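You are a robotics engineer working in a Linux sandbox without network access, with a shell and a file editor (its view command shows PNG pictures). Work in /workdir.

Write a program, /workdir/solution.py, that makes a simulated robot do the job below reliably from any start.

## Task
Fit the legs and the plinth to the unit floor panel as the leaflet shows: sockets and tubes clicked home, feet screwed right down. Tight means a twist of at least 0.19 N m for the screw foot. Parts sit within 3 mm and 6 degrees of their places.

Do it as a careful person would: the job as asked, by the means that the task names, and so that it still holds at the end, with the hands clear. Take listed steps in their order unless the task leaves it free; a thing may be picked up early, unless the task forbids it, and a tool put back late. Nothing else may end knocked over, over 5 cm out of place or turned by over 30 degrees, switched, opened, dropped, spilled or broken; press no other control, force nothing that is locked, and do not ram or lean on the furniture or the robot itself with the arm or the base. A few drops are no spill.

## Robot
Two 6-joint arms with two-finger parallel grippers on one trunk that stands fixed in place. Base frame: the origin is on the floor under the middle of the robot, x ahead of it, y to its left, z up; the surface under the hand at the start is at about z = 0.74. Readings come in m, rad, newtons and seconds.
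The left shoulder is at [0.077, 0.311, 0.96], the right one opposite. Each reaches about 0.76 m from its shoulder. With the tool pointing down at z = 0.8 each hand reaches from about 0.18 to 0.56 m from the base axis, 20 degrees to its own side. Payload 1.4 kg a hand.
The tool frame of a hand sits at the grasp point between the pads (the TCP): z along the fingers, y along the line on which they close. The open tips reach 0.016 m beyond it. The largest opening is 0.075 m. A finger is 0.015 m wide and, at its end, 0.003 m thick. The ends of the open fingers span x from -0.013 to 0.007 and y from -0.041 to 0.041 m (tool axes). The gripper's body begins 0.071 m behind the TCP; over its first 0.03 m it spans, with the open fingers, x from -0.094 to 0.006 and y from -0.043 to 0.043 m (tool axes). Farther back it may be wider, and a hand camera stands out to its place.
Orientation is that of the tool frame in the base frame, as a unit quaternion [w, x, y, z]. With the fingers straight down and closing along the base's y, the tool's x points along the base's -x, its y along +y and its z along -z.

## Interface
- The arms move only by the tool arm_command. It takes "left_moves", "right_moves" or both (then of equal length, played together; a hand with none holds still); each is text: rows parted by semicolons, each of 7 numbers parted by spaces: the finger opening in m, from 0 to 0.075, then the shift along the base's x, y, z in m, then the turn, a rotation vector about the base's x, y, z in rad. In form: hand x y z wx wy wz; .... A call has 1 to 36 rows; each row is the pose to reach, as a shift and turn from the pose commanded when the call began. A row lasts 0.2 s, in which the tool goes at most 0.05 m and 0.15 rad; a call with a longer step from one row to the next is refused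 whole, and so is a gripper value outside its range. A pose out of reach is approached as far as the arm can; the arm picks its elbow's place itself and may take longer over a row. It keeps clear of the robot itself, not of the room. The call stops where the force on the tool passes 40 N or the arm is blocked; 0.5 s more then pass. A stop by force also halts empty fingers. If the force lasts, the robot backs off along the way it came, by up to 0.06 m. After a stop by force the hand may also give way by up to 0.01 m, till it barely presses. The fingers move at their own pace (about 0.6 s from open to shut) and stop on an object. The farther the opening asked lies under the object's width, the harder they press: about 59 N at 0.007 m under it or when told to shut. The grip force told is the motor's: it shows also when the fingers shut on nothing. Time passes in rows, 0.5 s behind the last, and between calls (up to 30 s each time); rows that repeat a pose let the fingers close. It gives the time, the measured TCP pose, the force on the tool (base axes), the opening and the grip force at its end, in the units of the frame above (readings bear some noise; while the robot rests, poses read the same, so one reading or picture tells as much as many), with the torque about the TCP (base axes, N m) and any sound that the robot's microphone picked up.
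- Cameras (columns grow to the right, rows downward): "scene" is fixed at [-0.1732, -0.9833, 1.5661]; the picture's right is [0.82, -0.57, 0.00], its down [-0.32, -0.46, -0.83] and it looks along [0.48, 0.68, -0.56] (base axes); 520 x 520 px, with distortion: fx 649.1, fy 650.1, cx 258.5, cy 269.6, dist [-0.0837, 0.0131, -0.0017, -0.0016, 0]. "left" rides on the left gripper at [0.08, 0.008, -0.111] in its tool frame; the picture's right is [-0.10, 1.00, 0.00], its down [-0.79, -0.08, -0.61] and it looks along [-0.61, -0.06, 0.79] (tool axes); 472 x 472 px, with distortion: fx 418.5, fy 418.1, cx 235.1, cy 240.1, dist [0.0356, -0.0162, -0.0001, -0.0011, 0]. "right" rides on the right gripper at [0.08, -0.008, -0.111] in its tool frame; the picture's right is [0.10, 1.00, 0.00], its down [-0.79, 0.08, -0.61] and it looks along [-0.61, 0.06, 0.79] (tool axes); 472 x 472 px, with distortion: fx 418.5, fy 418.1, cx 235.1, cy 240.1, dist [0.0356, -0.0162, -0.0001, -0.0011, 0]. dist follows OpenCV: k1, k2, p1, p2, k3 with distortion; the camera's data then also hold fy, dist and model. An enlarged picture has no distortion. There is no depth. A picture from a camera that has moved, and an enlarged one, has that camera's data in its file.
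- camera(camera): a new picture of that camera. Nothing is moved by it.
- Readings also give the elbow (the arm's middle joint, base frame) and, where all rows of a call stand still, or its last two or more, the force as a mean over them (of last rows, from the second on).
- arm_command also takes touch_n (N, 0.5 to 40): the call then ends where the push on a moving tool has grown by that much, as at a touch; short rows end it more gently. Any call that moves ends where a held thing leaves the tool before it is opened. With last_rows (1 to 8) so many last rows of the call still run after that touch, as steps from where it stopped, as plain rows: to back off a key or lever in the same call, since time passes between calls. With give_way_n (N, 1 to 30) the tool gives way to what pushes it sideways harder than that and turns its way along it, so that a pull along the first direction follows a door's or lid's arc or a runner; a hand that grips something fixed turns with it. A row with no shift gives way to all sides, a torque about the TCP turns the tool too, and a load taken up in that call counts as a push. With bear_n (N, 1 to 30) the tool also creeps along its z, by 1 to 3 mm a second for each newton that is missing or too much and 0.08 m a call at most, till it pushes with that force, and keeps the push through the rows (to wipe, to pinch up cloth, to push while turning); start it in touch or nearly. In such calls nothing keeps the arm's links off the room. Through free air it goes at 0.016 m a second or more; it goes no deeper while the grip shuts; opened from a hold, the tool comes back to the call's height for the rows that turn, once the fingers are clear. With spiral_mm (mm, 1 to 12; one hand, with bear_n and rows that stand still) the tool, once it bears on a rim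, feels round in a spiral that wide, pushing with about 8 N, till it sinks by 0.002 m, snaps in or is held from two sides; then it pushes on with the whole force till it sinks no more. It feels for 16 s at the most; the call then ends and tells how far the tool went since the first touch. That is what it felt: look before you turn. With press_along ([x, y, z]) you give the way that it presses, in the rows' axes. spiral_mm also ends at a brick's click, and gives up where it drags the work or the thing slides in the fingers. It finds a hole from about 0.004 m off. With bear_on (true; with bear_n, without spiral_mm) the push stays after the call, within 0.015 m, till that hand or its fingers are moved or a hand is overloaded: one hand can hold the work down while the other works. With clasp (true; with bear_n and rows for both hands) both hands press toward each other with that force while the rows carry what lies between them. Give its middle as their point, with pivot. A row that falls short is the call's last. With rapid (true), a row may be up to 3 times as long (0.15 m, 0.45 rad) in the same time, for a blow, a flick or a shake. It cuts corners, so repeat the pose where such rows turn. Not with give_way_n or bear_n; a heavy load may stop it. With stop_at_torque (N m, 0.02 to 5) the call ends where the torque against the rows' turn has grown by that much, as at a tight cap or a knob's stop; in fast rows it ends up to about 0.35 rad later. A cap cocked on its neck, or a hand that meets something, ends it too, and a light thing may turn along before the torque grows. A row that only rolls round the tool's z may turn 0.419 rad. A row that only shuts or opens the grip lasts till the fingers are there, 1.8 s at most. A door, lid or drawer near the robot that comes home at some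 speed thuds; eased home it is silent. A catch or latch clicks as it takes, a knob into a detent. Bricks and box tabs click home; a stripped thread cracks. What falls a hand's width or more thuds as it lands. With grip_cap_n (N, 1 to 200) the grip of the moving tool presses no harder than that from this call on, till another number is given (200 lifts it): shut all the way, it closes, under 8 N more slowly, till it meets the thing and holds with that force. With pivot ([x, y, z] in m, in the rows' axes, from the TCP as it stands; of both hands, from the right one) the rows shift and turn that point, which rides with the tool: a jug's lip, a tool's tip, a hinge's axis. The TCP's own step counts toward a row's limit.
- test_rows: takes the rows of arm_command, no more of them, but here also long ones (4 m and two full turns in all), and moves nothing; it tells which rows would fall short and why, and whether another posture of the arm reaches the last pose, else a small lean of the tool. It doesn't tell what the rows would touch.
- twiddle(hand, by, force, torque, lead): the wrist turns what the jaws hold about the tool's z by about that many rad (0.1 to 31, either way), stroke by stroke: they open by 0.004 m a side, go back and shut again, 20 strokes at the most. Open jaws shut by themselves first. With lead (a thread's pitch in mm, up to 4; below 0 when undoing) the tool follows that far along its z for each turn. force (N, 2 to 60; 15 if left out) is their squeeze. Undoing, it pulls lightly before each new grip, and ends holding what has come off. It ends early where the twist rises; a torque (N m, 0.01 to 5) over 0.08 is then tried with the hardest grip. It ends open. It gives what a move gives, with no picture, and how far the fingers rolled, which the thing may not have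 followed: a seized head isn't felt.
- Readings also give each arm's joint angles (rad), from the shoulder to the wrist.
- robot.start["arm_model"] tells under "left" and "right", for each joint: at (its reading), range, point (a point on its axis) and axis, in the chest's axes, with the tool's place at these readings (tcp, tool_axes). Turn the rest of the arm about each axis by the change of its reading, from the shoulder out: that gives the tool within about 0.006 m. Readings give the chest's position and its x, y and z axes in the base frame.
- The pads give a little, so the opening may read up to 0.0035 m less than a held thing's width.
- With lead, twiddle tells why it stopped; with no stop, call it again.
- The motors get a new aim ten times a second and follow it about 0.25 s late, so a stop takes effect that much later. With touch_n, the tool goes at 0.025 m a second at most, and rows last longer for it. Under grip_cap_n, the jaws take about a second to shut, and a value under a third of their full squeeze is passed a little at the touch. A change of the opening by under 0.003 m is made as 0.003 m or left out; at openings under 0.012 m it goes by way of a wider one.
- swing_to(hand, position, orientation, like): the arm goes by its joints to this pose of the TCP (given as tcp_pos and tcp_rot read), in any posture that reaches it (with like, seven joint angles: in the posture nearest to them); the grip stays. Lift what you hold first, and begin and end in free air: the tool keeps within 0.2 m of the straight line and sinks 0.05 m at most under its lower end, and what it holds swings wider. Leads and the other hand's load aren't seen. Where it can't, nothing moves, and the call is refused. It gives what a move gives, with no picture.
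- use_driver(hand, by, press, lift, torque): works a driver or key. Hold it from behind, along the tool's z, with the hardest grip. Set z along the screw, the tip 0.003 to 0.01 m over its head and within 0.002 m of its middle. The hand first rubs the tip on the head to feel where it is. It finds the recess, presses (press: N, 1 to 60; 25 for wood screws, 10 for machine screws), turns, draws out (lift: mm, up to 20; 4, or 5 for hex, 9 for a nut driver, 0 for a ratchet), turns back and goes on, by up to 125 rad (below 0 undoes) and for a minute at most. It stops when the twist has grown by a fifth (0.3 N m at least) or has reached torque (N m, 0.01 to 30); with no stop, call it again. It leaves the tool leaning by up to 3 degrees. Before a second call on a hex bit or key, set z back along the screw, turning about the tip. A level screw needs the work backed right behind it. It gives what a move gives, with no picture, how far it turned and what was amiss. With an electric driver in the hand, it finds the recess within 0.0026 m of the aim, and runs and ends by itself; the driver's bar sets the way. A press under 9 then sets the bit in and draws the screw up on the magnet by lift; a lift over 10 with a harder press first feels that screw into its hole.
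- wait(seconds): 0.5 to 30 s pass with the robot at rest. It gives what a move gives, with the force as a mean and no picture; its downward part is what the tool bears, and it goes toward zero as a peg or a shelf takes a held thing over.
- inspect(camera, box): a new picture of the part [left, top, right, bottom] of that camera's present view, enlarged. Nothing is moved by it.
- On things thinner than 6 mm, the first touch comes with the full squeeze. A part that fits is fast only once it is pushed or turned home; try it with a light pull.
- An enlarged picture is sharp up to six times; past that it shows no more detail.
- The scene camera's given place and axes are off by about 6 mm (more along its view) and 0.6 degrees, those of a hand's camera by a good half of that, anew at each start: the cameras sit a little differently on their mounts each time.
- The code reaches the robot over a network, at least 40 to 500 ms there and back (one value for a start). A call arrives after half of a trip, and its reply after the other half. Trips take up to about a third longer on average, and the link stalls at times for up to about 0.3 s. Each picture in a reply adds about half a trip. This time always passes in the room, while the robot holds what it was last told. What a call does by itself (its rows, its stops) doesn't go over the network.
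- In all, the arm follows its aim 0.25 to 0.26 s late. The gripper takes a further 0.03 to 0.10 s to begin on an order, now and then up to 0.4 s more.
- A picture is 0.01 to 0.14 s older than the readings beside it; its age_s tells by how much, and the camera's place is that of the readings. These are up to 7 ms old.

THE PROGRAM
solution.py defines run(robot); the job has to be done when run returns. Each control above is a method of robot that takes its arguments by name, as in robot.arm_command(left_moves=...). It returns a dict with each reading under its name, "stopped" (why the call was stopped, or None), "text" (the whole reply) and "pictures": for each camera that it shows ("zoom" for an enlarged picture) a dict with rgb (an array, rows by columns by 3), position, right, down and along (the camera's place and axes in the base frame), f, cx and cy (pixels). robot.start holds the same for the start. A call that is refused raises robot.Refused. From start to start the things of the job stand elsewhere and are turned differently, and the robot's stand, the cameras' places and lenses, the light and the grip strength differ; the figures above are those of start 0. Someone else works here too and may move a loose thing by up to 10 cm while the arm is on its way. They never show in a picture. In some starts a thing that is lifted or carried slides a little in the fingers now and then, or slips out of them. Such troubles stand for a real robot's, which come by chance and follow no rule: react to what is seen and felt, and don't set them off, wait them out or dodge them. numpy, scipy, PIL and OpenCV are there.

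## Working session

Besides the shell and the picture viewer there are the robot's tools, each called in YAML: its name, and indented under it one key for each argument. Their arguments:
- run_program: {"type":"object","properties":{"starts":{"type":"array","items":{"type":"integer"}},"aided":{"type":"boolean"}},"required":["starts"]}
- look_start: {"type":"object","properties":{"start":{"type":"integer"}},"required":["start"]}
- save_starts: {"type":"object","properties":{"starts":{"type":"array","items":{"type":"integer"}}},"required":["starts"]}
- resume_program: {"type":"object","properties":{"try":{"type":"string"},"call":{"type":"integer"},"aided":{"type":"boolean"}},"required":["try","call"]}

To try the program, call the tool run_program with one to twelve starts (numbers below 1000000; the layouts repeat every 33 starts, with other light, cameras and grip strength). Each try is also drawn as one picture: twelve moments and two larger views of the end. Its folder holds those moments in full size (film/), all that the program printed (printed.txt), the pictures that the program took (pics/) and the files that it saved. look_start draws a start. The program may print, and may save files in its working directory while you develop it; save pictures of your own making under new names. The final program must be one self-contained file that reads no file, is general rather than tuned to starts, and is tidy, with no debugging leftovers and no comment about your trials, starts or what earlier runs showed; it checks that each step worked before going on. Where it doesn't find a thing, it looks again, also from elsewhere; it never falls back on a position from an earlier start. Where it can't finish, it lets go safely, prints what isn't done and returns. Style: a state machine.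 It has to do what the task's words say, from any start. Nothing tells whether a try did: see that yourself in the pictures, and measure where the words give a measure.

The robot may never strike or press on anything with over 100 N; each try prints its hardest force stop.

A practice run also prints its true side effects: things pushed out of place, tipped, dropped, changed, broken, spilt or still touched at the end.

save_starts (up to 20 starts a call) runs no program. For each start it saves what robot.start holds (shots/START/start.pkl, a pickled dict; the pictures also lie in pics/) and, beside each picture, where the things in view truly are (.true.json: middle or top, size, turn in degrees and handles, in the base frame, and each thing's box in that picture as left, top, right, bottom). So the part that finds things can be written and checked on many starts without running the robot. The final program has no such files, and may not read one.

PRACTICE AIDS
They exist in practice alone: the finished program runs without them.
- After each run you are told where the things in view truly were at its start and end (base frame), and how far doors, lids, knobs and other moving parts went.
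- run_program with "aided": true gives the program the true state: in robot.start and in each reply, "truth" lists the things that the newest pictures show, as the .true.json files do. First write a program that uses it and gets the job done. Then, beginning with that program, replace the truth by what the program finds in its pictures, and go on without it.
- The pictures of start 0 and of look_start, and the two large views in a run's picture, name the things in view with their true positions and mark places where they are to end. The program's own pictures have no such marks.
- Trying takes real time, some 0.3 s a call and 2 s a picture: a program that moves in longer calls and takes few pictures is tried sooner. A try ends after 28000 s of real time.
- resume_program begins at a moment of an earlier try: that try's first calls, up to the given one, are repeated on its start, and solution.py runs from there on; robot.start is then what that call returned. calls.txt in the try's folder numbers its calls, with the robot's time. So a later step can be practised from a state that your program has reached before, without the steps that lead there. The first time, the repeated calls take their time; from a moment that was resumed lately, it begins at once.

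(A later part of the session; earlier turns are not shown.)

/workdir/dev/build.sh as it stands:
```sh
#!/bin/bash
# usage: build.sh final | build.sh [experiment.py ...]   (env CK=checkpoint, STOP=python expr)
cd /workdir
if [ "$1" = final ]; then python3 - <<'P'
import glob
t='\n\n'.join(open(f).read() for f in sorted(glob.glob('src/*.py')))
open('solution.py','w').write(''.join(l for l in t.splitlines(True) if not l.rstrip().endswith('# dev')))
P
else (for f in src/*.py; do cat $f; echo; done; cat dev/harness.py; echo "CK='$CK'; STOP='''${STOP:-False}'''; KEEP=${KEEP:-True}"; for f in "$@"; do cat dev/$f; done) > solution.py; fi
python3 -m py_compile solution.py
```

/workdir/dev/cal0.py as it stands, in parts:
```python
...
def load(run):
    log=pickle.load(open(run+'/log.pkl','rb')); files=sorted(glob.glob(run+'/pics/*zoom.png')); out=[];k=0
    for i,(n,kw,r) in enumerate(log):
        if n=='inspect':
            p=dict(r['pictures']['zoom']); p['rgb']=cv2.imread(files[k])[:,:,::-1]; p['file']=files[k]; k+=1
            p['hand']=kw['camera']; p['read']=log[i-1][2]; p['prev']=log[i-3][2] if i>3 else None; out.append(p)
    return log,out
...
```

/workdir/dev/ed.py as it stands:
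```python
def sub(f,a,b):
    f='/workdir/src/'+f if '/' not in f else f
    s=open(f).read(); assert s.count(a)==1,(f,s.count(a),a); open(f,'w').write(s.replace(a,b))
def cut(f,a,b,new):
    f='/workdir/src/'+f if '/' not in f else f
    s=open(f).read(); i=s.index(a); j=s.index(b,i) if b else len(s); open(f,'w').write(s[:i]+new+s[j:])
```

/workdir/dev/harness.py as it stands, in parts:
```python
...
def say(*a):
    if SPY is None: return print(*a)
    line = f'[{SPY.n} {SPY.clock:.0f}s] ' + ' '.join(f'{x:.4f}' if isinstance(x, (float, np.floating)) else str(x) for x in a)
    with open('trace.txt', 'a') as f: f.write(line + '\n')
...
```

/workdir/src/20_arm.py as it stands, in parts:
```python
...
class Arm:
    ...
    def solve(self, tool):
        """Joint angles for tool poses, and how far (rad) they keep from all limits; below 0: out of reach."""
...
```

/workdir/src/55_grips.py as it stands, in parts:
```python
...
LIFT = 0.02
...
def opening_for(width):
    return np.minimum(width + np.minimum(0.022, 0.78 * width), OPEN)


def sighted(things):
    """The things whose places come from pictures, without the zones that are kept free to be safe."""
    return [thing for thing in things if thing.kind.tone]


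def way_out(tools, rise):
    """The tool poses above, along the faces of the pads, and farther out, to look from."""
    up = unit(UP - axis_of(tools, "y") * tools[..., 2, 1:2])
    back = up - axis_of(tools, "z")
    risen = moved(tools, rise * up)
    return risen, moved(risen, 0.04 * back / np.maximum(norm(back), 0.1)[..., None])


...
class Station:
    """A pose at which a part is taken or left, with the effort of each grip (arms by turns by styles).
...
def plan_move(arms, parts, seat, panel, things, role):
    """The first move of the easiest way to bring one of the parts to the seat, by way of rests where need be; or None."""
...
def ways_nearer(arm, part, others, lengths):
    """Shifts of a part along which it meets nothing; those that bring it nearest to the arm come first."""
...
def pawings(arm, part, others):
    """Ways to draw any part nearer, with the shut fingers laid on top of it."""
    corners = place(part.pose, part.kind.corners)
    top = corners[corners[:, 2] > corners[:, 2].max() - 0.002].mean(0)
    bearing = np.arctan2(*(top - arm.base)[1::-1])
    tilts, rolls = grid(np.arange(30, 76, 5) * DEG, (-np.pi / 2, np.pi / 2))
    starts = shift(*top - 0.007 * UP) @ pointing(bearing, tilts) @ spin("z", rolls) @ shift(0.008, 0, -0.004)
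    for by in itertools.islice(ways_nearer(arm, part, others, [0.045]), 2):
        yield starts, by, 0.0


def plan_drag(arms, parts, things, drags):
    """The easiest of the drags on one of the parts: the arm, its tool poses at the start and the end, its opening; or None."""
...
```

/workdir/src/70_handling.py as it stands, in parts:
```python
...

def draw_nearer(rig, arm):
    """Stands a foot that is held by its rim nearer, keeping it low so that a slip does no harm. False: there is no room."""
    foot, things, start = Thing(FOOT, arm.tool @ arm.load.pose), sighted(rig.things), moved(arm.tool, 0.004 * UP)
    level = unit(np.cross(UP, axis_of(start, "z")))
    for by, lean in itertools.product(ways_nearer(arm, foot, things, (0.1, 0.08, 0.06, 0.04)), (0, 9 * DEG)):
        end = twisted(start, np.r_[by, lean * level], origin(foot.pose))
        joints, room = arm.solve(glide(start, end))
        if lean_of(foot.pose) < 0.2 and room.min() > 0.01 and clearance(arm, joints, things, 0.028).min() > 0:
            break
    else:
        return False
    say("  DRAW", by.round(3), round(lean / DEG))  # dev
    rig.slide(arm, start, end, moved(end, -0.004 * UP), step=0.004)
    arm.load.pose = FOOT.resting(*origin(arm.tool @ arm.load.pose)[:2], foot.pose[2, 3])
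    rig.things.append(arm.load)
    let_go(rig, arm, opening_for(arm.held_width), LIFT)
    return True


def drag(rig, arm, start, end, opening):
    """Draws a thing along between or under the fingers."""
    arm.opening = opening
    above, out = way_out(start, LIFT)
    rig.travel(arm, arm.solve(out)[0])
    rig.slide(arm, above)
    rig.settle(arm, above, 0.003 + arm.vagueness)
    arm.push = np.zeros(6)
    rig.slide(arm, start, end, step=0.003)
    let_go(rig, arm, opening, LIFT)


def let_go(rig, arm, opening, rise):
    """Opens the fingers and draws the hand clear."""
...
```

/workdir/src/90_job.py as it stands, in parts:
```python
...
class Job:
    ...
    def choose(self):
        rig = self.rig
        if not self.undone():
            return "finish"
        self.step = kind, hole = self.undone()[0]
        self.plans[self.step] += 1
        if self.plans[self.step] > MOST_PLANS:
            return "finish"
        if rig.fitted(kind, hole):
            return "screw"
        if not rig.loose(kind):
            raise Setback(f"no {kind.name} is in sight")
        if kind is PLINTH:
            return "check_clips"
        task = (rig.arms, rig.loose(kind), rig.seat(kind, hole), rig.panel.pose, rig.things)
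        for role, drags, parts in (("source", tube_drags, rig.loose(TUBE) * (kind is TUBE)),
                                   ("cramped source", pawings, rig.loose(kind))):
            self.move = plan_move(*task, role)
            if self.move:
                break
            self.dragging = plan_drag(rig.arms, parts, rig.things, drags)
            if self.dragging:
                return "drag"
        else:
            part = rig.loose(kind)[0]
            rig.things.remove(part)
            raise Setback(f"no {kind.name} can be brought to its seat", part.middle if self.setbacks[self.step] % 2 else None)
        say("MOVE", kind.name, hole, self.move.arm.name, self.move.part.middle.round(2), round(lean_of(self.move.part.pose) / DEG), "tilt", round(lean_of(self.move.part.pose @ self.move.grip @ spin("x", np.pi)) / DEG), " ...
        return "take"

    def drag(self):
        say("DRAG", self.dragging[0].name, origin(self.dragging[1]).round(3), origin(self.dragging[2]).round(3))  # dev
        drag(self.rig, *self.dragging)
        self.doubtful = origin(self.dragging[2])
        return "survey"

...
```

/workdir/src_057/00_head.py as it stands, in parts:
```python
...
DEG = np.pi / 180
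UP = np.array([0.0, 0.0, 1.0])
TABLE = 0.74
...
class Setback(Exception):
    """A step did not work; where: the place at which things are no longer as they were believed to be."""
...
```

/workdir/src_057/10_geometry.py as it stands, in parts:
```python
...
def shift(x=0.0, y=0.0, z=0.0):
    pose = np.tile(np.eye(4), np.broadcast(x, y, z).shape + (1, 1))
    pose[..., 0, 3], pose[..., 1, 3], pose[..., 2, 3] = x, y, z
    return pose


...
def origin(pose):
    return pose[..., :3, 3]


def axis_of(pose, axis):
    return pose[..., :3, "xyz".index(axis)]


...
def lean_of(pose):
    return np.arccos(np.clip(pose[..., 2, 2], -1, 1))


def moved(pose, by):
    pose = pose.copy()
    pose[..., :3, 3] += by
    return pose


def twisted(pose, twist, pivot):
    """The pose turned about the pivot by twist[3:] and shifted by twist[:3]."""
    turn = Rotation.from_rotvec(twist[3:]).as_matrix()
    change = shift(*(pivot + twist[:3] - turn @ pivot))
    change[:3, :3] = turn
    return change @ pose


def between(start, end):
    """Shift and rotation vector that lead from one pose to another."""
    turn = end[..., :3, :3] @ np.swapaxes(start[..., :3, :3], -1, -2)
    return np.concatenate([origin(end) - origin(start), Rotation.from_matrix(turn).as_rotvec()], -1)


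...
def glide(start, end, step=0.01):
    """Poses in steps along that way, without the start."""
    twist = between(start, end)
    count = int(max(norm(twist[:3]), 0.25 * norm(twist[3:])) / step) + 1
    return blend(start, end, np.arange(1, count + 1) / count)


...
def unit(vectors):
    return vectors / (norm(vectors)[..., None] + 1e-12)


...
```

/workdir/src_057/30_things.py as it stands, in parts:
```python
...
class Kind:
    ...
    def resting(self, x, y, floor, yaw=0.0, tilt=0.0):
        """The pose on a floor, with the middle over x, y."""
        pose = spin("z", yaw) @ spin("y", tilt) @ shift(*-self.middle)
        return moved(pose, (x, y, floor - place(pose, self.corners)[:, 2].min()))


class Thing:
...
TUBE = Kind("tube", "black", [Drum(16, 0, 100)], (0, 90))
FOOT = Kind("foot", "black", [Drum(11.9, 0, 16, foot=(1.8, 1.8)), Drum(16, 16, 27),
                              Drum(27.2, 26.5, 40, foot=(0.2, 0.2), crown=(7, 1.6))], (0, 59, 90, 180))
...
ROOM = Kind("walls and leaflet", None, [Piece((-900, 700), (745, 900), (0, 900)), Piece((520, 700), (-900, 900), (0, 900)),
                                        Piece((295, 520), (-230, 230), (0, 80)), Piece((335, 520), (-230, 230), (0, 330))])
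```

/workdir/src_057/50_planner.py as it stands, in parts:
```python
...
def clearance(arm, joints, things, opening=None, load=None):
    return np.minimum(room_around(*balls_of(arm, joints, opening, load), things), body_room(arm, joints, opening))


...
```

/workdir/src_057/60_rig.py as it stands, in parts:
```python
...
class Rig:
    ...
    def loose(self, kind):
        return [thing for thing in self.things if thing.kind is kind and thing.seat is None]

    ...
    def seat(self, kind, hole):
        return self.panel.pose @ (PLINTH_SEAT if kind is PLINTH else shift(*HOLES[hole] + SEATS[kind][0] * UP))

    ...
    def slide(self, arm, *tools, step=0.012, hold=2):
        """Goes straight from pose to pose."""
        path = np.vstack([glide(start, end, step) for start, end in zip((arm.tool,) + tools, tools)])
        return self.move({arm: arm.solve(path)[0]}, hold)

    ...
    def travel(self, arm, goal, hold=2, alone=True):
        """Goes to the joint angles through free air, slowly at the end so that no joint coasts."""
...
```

```bash
cd /workdir; cat > /tmp/e.py <<'E'
exec(open('/workdir/dev/ed.py').read())
cut('70_handling.py','def draw_nearer(','def drag(','''def low_ways(arm, start, things):
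    """Tool poses nearer the arm to which a foot can be drawn from the start, upright or leaning a little."""
    foot, level = Thing(FOOT, start @ arm.load.pose), unit(np.cross(UP, axis_of(start, "z")))
    for by in ways_nearer(arm, foot, things, (0.1, 0.08, 0.06, 0.04)):
        for lean in (0, 9 * DEG):
            end = twisted(start, np.r_[by, lean * level], origin(foot.pose))
            joints, room = arm.solve(glide(start, end))
            if lean_of(foot.pose) < 0.2 and room.min() > 0.01 and clearance(arm, joints, things, 0.028).min() > 0:
                yield end
                break


def draw_nearer(rig, arm):
    """Stands a foot that is held by its rim nearer, keeping it low so that a slip does no harm. False: there is no room."""
    start, floor = moved(arm.tool, 0.004 * UP), (arm.tool @ arm.load.pose)[2, 3]
    ends = list(itertools.islice(low_ways(arm, start, sighted(rig.things)), 10))
    if not ends:
        return False

    def left_at(tool):
        return Thing(FOOT, FOOT.resting(*origin(tool @ arm.load.pose)[:2], max(floor, TABLE)))

    end = min(ends, key=lambda tool: Station([arm], left_at(tool), rig.things, "source").taking.min())
    say("  DRAW", between(start, end).round(3))  # dev
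    rig.slide(arm, start, end, moved(end, -0.004 * UP), step=0.004)
    rig.things.append(left_at(arm.tool))
    let_go(rig, arm, opening_for(arm.held_width), LIFT)
    return True


''')
sub('70_handling.py','''    above, out = way_out(start, LIFT)
    rig.travel(arm, arm.solve(out)[0])
''','''    above = moved(start, LIFT * UP)
    rig.travel(arm, arm.solve(way_out(above, 0)[1])[0])
''')
cut('90_job.py','        task = (rig.arms','        say("MOVE"','''        parts = rig.loose(kind)
        for role, drags, may_drag in (("source", tube_drags, kind is TUBE), ("cramped source", pawings, self.setbacks[self.step] > 3)):
            self.move = plan_move(rig.arms, parts, rig.seat(kind, hole), rig.panel.pose, rig.things, role)
            if self.move:
                break
            self.dragging = may_drag and plan_drag(rig.arms, parts, rig.things, drags)
            if self.dragging:
                return "drag"
        else:
            rig.things.remove(parts[0])
            raise Setback(f"no {kind.name} can be brought to its seat", parts[0].middle if self.setbacks[self.step] % 2 else None)
''')
sub('55_grips.py',"@ shift(0.008, 0, -0.004)","@ shift(0.008, 0, 0.002)")
E
python3 /tmp/e.py; cat src/72_fitting.py src/75_screwing.py
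```

```text
# ---------------------------------------------------------------- seating a part

CUP = Kind("socket in the panel", "black", SOCKET.pieces[1:])
POST = Kind("socket with its tube", "black", CUP.pieces + [Drum(16, 20, 104.8)])


class Search:
    """Where to try for a hole, given the places at which a pin did not go in."""

    def __init__(self, spread, capture=0.0016):
        self.spread, self.capture, self.misses = spread, capture, []

    def best(self, expected=(0, 0), doubt=0.0):
        off = np.stack(np.meshgrid(*[np.arange(-26, 27) * 0.0005] * 2, indexing="ij"), -1)
        odds = np.exp(-0.5 * np.sum(off * (off @ np.linalg.inv(doubt + np.eye(2) * self.spread ** 2)), -1)) + 0.01
        for miss in self.misses:
            odds *= 1 - 0.8 * np.exp(-(norm(expected + off - miss) / self.capture) ** 4)
        return expected + off.reshape(-1, 2)[np.argmax(cv2.GaussianBlur(odds, (0, 0), 2))]


class Fitting:
    """Brings a hand's load into its seat, while the other hand's camera watches from the side.

    mouth: where the holding arm's readings have the load's tip as it enters the seat. doubt: the covariance of that.
    """

    def __init__(self, rig, arm, hole, tool):
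        self.rig, self.arm, self.hole, self.part, self.watcher = rig, arm, hole, arm.load, None
        self.kind, self.depth, self.clicks_before = arm.load.kind, SEATS[arm.load.kind][1], rig.clicks
        self.end = shift(z=self.kind.corners[:, 2].min())
        self.turn = inverse(rig.seat(self.kind, hole)) @ tool @ self.part.pose
        self.mouth, self.doubt = self.modelled_mouth(), np.diag([0.005, 0.005, 0.002]) ** 2

    def modelled_mouth(self):
        return origin(self.rig.seat(self.kind, self.hole) @ self.end) + self.depth * UP

    @property
    def tip(self):
        return origin(self.arm.tool @ self.part.pose @ self.end)

    @property
    def sunk(self):
        return self.mouth[2] - self.tip[2]

    @property
    def clicked(self):
        return self.rig.clicks > self.clicks_before

    def tool_at(self, height, spot=None):
        """The tool pose with the load upright and its tip so high over the mouth, or over another spot."""
        pose = self.rig.seat(self.kind, self.hole) @ self.turn
        pose[:3, 3] = np.append(self.mouth[:2] if spot is None else spot, self.mouth[2] + height)
        return pose @ inverse(self.part.pose @ self.end)

    def believe(self, mouth, doubt):
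        """Weighs a new measure of the mouth against the ones before; one that is far off counts less."""
        news = mouth - self.mouth
        doubt = doubt * max(1.0, news @ np.linalg.solve(self.doubt + doubt, news) / 8)
        gain = self.doubt @ np.linalg.inv(self.doubt + doubt)
        self.mouth, self.doubt = self.mouth + gain @ news, self.doubt - gain @ self.doubt + np.eye(3) * 0.0003 ** 2

    def sight(self, views):
        """Measures the way from the load's tip to the mouth in views from one place. Returns whether the seat showed.

        The watcher's views also tell where the panel lies and how the load leans.
        """
        rig, arm, tip, aside = self.rig, self.arm, self.tip, views[0].arm is self.watcher
        load, leeway = Thing(self.kind, arm.tool @ self.part.pose), [0.003, 0.003, 0.002, 0.002, 0.002, 0.008]
        around = [hand_as_thing(arm)] * aside + [thing for thing in rig.things if thing.kind.tone in ("black", "grey")
                                                 and (thing.kind is CLIP or thing not in rig.fitted(hole=self.hole))]
        if aside:
            panel = best_fit(views[:1], PANEL, rig.panel.pose, leeway, around + rig.fitted() + [load], self.modelled_mouth())
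            say("  panel", (between(rig.panel.pose, panel.pose) * 1e3).round(1), panel.matched, round(panel.share, 2))  # dev
            if panel.share > 0.5 and panel.matched > 70:
                rig.place_panel(panel.pose)
        base, mouth = rig.panel, self.modelled_mouth()
        if self.kind is not SOCKET:
            base = Thing(CUP if self.kind is TUBE else POST, rig.seat(SOCKET, self.hole))
        seat = best_fit(views, base.kind, base.pose, leeway, around + [load], mouth)
        held = best_fit(views, self.kind, load.pose, [0.003] * 3 + [0.015] * 3, around + [base] * (base is not rig.panel), tip)
        seen_tip, seen_mouth = origin(held.pose @ self.end), place(seat.pose @ inverse(base.pose), mouth[None])[0]
        before = self.mouth  # dev
        shows = seat.share > 0.4 and seat.matched > 11
        if shows and held.share > 0.3:
            ray = unit(tip - origin(views[0].pose))
            self.believe(tip + seen_mouth - seen_tip,
                         seat.doubt + held.doubt + np.eye(3) * 0.0004 ** 2 + np.outer(ray, ray) * 0.005 ** 2)
            if aside:
                self.part.pose = inverse(arm.tool) @ moved(held.pose, tip - seen_tip)
        say("  sight", "side" if aside else "own ", "seat", seat.matched, round(seat.share, 2), "held", held.matched, round(held.share, 2), (between(load.pose, held.pose)[3:] / DEG).round(1), "meas", ((tip + seen_mouth - seen_tip - before) * 1e3).round(1), "upd", ((self.mouth - before) * 1e3).round(1), "sd", (np.sqrt(np.diag(self.doubt)) * 1e3).round(1))  # dev
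        for view in views: keep(("side" if aside else "own") + str(views.index(view)), view, [Thing(base.kind, seat.pose), Thing(self.kind, held.pose)])  # dev
        return shows

    def watch(self):
        return bool(self.watcher) and self.sight([self.rig.look(self.watcher), self.rig.look(self.watcher, self.tip)])

    def post_watcher(self):
        """Takes the other hand to where it sees tip and mouth across the holder's line of sight, and is not in the way."""
        rig, arm, watcher = self.rig, self.arm, self.rig.other(self.arm)
        watcher.opening = OPEN
        tools = np.array([arm.tool, self.tool_at(-self.depth), way_out(self.tool_at(HOVER), 0)[1]])
        things = rig.things + [arm_as_thing(arm, joints) for joints in arm.solve(tools)[0]]
        postures = viewpoints(watcher, self.mouth, (0.22, 0.48), things, 5000, (0.0, -0.22), 0.012)
        cameras = watcher.forward(postures) @ watcher.mount
        sights = self.mouth - origin(cameras)
        merits = (norm(np.cross(unit(sights), unit(self.mouth - origin(arm.tool @ arm.mount)))) - 1.5 * norm(sights)
                  - 4 * (unit(sights)[:, 2] + 0.6) ** 2)
        rings = place(YAWS[::4], np.array([(0.016, 0, 0), (0.028, 0, 0.012), (0.02, 0, -0.015)])).reshape(-1, 3)
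        points = np.vstack([self.mouth + rings, self.tip + rings, place(rig.panel.pose, 1.4 * HOLES)])
        solid = [hand_as_thing(arm)] + [thing for thing in rig.things if thing.kind in (TUBE, FOOT, PLINTH)
                                        and thing not in rig.fitted(hole=self.hole)]
        best = sorted(np.argsort(-merits)[:60], key=lambda k: -merits[k]
                      - 2 * rig.latest[watcher.name].would_show(cameras[k], points, solid).mean())
        for joints in postures[best[:3]]:
            if rig.can_travel(watcher, joints):
                rig.travel(watcher, joints, alone=False)
                self.watcher = watcher
                return

    def aloft(self):
        """Joint angles that hold the load over its seat, so that both can be seen."""
        joints, room = self.arm.solve(np.array([self.tool_at(height) for height in (0.022, 0.017, 0.012)]))
        return joints[np.argmax(np.minimum(room, 0.02))]

    def feel_in(self):
        """Looks, dabs the load on the rim and slides it there toward the hole, over and over, until it sinks in."""
        rig, arm, search = self.rig, self.arm, Search(0.0013)
        rig.travel(arm, self.aloft())
        self.post_watcher()
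        for _ in range(8):
            own = sight_load(rig, arm)
            if not any([self.watch(), self.sight([own])]):
                raise Setback("the panel is not where it was")
            aim = search.best(self.mouth[:2], self.doubt[:2, :2])
            rig.slide(arm, self.tool_at(HOVER, aim), step=0.006)
            say("  hover", ((self.tip[:2] - aim) * 1e3).round(1), arm.lag.round(1))  # dev
            arm.push = np.zeros(6)
            for slid in range(3):
                rig.slide(arm, self.tool_at(-0.008 - 0.001 * slid, aim), step=0.004)
                if 0.002 < self.sunk < 0.006:
                    self.watch()
                say("  peck" if not slid else "  slide", "aim", ((aim - self.mouth[:2]) * 1e3).round(1), "at", ((self.tip - self.mouth)[:2] * 1e3).round(1), "sunk", round(self.sunk * 1e3, 1), arm.force)  # dev
                if self.clicked or self.sunk > 0.0045 and norm((self.tip - self.mouth)[:2]) < 0.01:
                    return
                if self.sunk > 0.0045:
                    break
                if self.sunk < 0.0018:
                    self.believe(self.tip, np.diag([1.0, 1.0, 0.001]) ** 2)
                    search.misses.append(self.tip[:2])
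                wish = search.best(self.mouth[:2], self.doubt[:2, :2])
                aim = aim + wish - self.tip[:2] + 0.0015 * unit(wish - self.tip[:2])
            rig.slide(arm, self.tool_at(HOVER, self.tip[:2]), step=0.005, hold=0)
            arm.push = None
            rig.slide(arm, arm.forward(self.aloft()))
        raise Setback(f"the {self.kind.name} did not go in")

    def press(self, tool, force):
        """Pushes the load straight down."""
        arm = self.arm
        arm.push = np.r_[-force * UP, np.cross(origin(tool @ self.part.pose) - origin(tool), -force * UP)]
        self.rig.move({arm: arm.solve(tool)[0]})
        say("  press", force, "sunk", round(self.sunk * 1e3, 1), "lean", round(lean_of(arm.tool @ arm.load.pose) / DEG, 1), arm.force)  # dev

    def send_home(self):
        """Lowers the load, presses it until it clicks if it is one that does, and lets go; a foot is left on its thread."""
        rig, arm, part, spot = self.rig, self.arm, self.part, self.tip[:2]
        short = THREAD_LENGTH * (self.kind is FOOT)
        rig.park(rig.other(arm))
        if self.kind in (CLIP, FOOT):
            rig.slide(arm, self.tool_at(short - self.depth - 0.004, spot), step=0.008)
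            say("  lowered", round((self.sunk - self.depth + short) * 1e3, 1), arm.force)  # dev
            seated = self.sunk > 0.93 * (self.depth - short) - 0.002
        else:
            tool = self.tool_at(-self.depth, spot)
            rig.slide(arm, tool, step=0.005)
            for force in (10, 16, 21, 25, 29, 33):
                if not self.clicked:
                    self.press(tool, force)
            self.press(tool, 0)
            seated = self.clicked
        if not seated:
            rig.slide(arm, self.tool_at(HOVER, spot), step=0.008)
            raise Setback(f"the {self.kind.name} did not go home")
        seat = rig.seat(self.kind, self.hole)
        part.pose = moved(seat @ spin("z", heading(inverse(seat) @ arm.tool @ part.pose)), short * UP)
        part.seat, part.home = (self.kind, self.hole), self.kind is not FOOT
        rig.things.append(part)
        let_go(rig, arm, opening_for(arm.held_width), LIFT if self.kind is FOOT else self.depth + HOVER)
        verdict(rig, arm, part)  # dev
# ---------------------------------------------------------------- screwing a foot down

TIGHT = 0.19
WRIST_FRICTION = 0.17


def plan_strokes(rig, foot):
    """The arm, the grip and the number of steps of YAWS by which it can turn the foot clockwise from there."""
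    grips = GRIPS[FOOT][0]
    styles = np.flatnonzero(lean_of(grips[0] @ spin("x", np.pi)) < 46 * DEG)
    able = Station(rig.arms, foot, rig.obstacles(foot), "rest").taking[..., styles] < 2.0
    runs = np.cumprod([np.roll(able, k, 1) for k in range(20)], 0).sum(0) - 1
    merit = np.log(np.maximum(runs, 0.01)) - 2 * lean_of(grips[0, styles] @ spin("x", np.pi)) ** 2
    hand, turn, style = np.unravel_index(np.argmax(merit), merit.shape)
    if runs[hand, turn, style] < 1:
        raise Setback("the foot cannot be reached for turning")
    return rig.arms[hand], grips[turn, styles[style]], runs[hand, turn, style] * 10 * DEG


def swivel(rig, arm, part, grip, start, end, pace, **options):
    """Takes the hand round the part's axis. Returns the angle reached, and whether the twist stopped it."""
    angles = np.linspace(start, end, int(abs(end - start) / pace) + 2)[1:]
    reply = rig.move({arm: arm.solve(part.pose @ spin("z", angles) @ grip)[0]}, **options)
    if "crack" in reply["text"]:
        print("a thread cracked")
    reached = end + wrapped(heading(inverse(part.pose) @ arm.tool @ inverse(grip)) - end)
    return reached, bool(reply["stopped"])


def try_twist(rig, arm, foot, grip, start):
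    """Leans on the foot by small turns, for as long as it offers resistance. Returns the angle reached."""
    angle = start
    for ahead in np.arange(2, 20, 1.5):
        angle = swivel(rig, arm, foot, grip, angle, start - ahead * DEG, 2 * DEG)[0]
        foot.home = arm.torque[2] > WRIST_FRICTION + 1.5 * TIGHT
        say("  check", arm.torque, round(-angle / DEG, 1), foot.home)  # dev
        if foot.home or ahead > 3 and arm.torque[2] < WRIST_FRICTION + 0.02:
            break
    return angle


def turn_on(rig, arm, foot, grip, stroke):
    """One stroke with the foot held, slow toward the end of the thread. Returns the angle reached."""
    free, angle = 2 * np.pi * (THREAD_LENGTH / THREAD_PITCH - 0.12) - foot.turned, 0.0
    while angle > 10 * DEG - stroke and not foot.home:
        fast = free + angle > 10 * DEG
        end, pace, limit = (min(stroke, free), 7 * DEG, 0.5) if fast else (min(stroke, 12 * DEG - angle), 2.5 * DEG, 0.25)
        before, (angle, stopped) = angle, swivel(rig, arm, foot, grip, angle, -end, pace, stop_at_torque=limit)
        say("  stroke", round(-angle / DEG), "of", round(foot.turned / DEG), stopped, arm.torque, ((origin(arm.tool @ inverse(grip)) - origin(foot.pose)) * 1e3).round(1))  # dev
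        if stopped or arm.torque[2] > WRIST_FRICTION + 0.05:
            angle = try_twist(rig, arm, foot, grip, angle)
        if angle > before - DEG:
            break
    return angle


def screw_down(rig, foot):
    """Turns the foot stroke by stroke until it resists with more than the twist asked for. Returns the arm used."""
    arm, grip, stroke = plan_strokes(rig, foot)
    say("  strokes", arm.name, round(stroke / DEG), "tilt", round(lean_of(grip @ spin("x", np.pi)) / DEG))  # dev
    arm.opening = OPEN
    rig.travel(arm, arm.solve(way_out(foot.pose @ grip, LIFT)[1])[0])
    view, tube = rig.look(arm), rig.fitted(TUBE, foot.seat[1])[0]
    fit = best_fit([view], FOOT, foot.pose, [0.003, 0.003, 0.0007, 0.002, 0.002, 0],
                   [thing for thing in rig.obstacles(foot, tube) if thing.kind.tone == "black"])
    say("  foot", (between(foot.pose, fit.pose) * 1e3).round(1), fit.matched, round(fit.share, 2))  # dev
    keep("foot", view, [Thing(FOOT, fit.pose)])  # dev
    if fit.share > 0.45:
        rig.place_panel(moved(rig.panel.pose, origin(fit.pose) - origin(foot.pose)))
    reach_for(rig, arm, foot.pose @ grip)
    while not foot.home:
        rig.settle(arm, foot.pose @ grip, 0.0025)
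        arm.push = np.zeros(6)
        rig.set_jaws({arm: 0.0})
        if arm.width < 0.02:
            rig.things.remove(foot)
            let_go(rig, arm, OPEN, LIFT)
            raise Setback("the foot is not in its tube", tube.middle)
        if abs(arm.width - 0.0535) > 0.004 or foot.turned > 4 * np.pi * THREAD_LENGTH / THREAD_PITCH:
            let_go(rig, arm, OPEN, LIFT)
            raise Setback("the foot does not screw down")
        arm.push = np.r_[-3 * UP, np.cross(origin(foot.pose) - origin(arm.tool), -3 * UP)]
        angle = turn_on(rig, arm, foot, grip, stroke - 6 * DEG)
        foot.turned -= angle
        left = max(THREAD_LENGTH - THREAD_PITCH * foot.turned / (2 * np.pi), 0) * (not foot.home)
        foot.pose[2, 3] = rig.seat(*foot.seat)[2, 3] + left
        rig.set_jaws({arm: OPEN})
        arm.push = None
        if not foot.home:
            swivel(rig, arm, foot, grip, angle, 0.0, 7 * DEG)
    rig.slide(arm, *way_out(arm.tool, LIFT))
    return arm
```

```bash
cd /workdir; dev/build.sh
```

```text
(no output)
```

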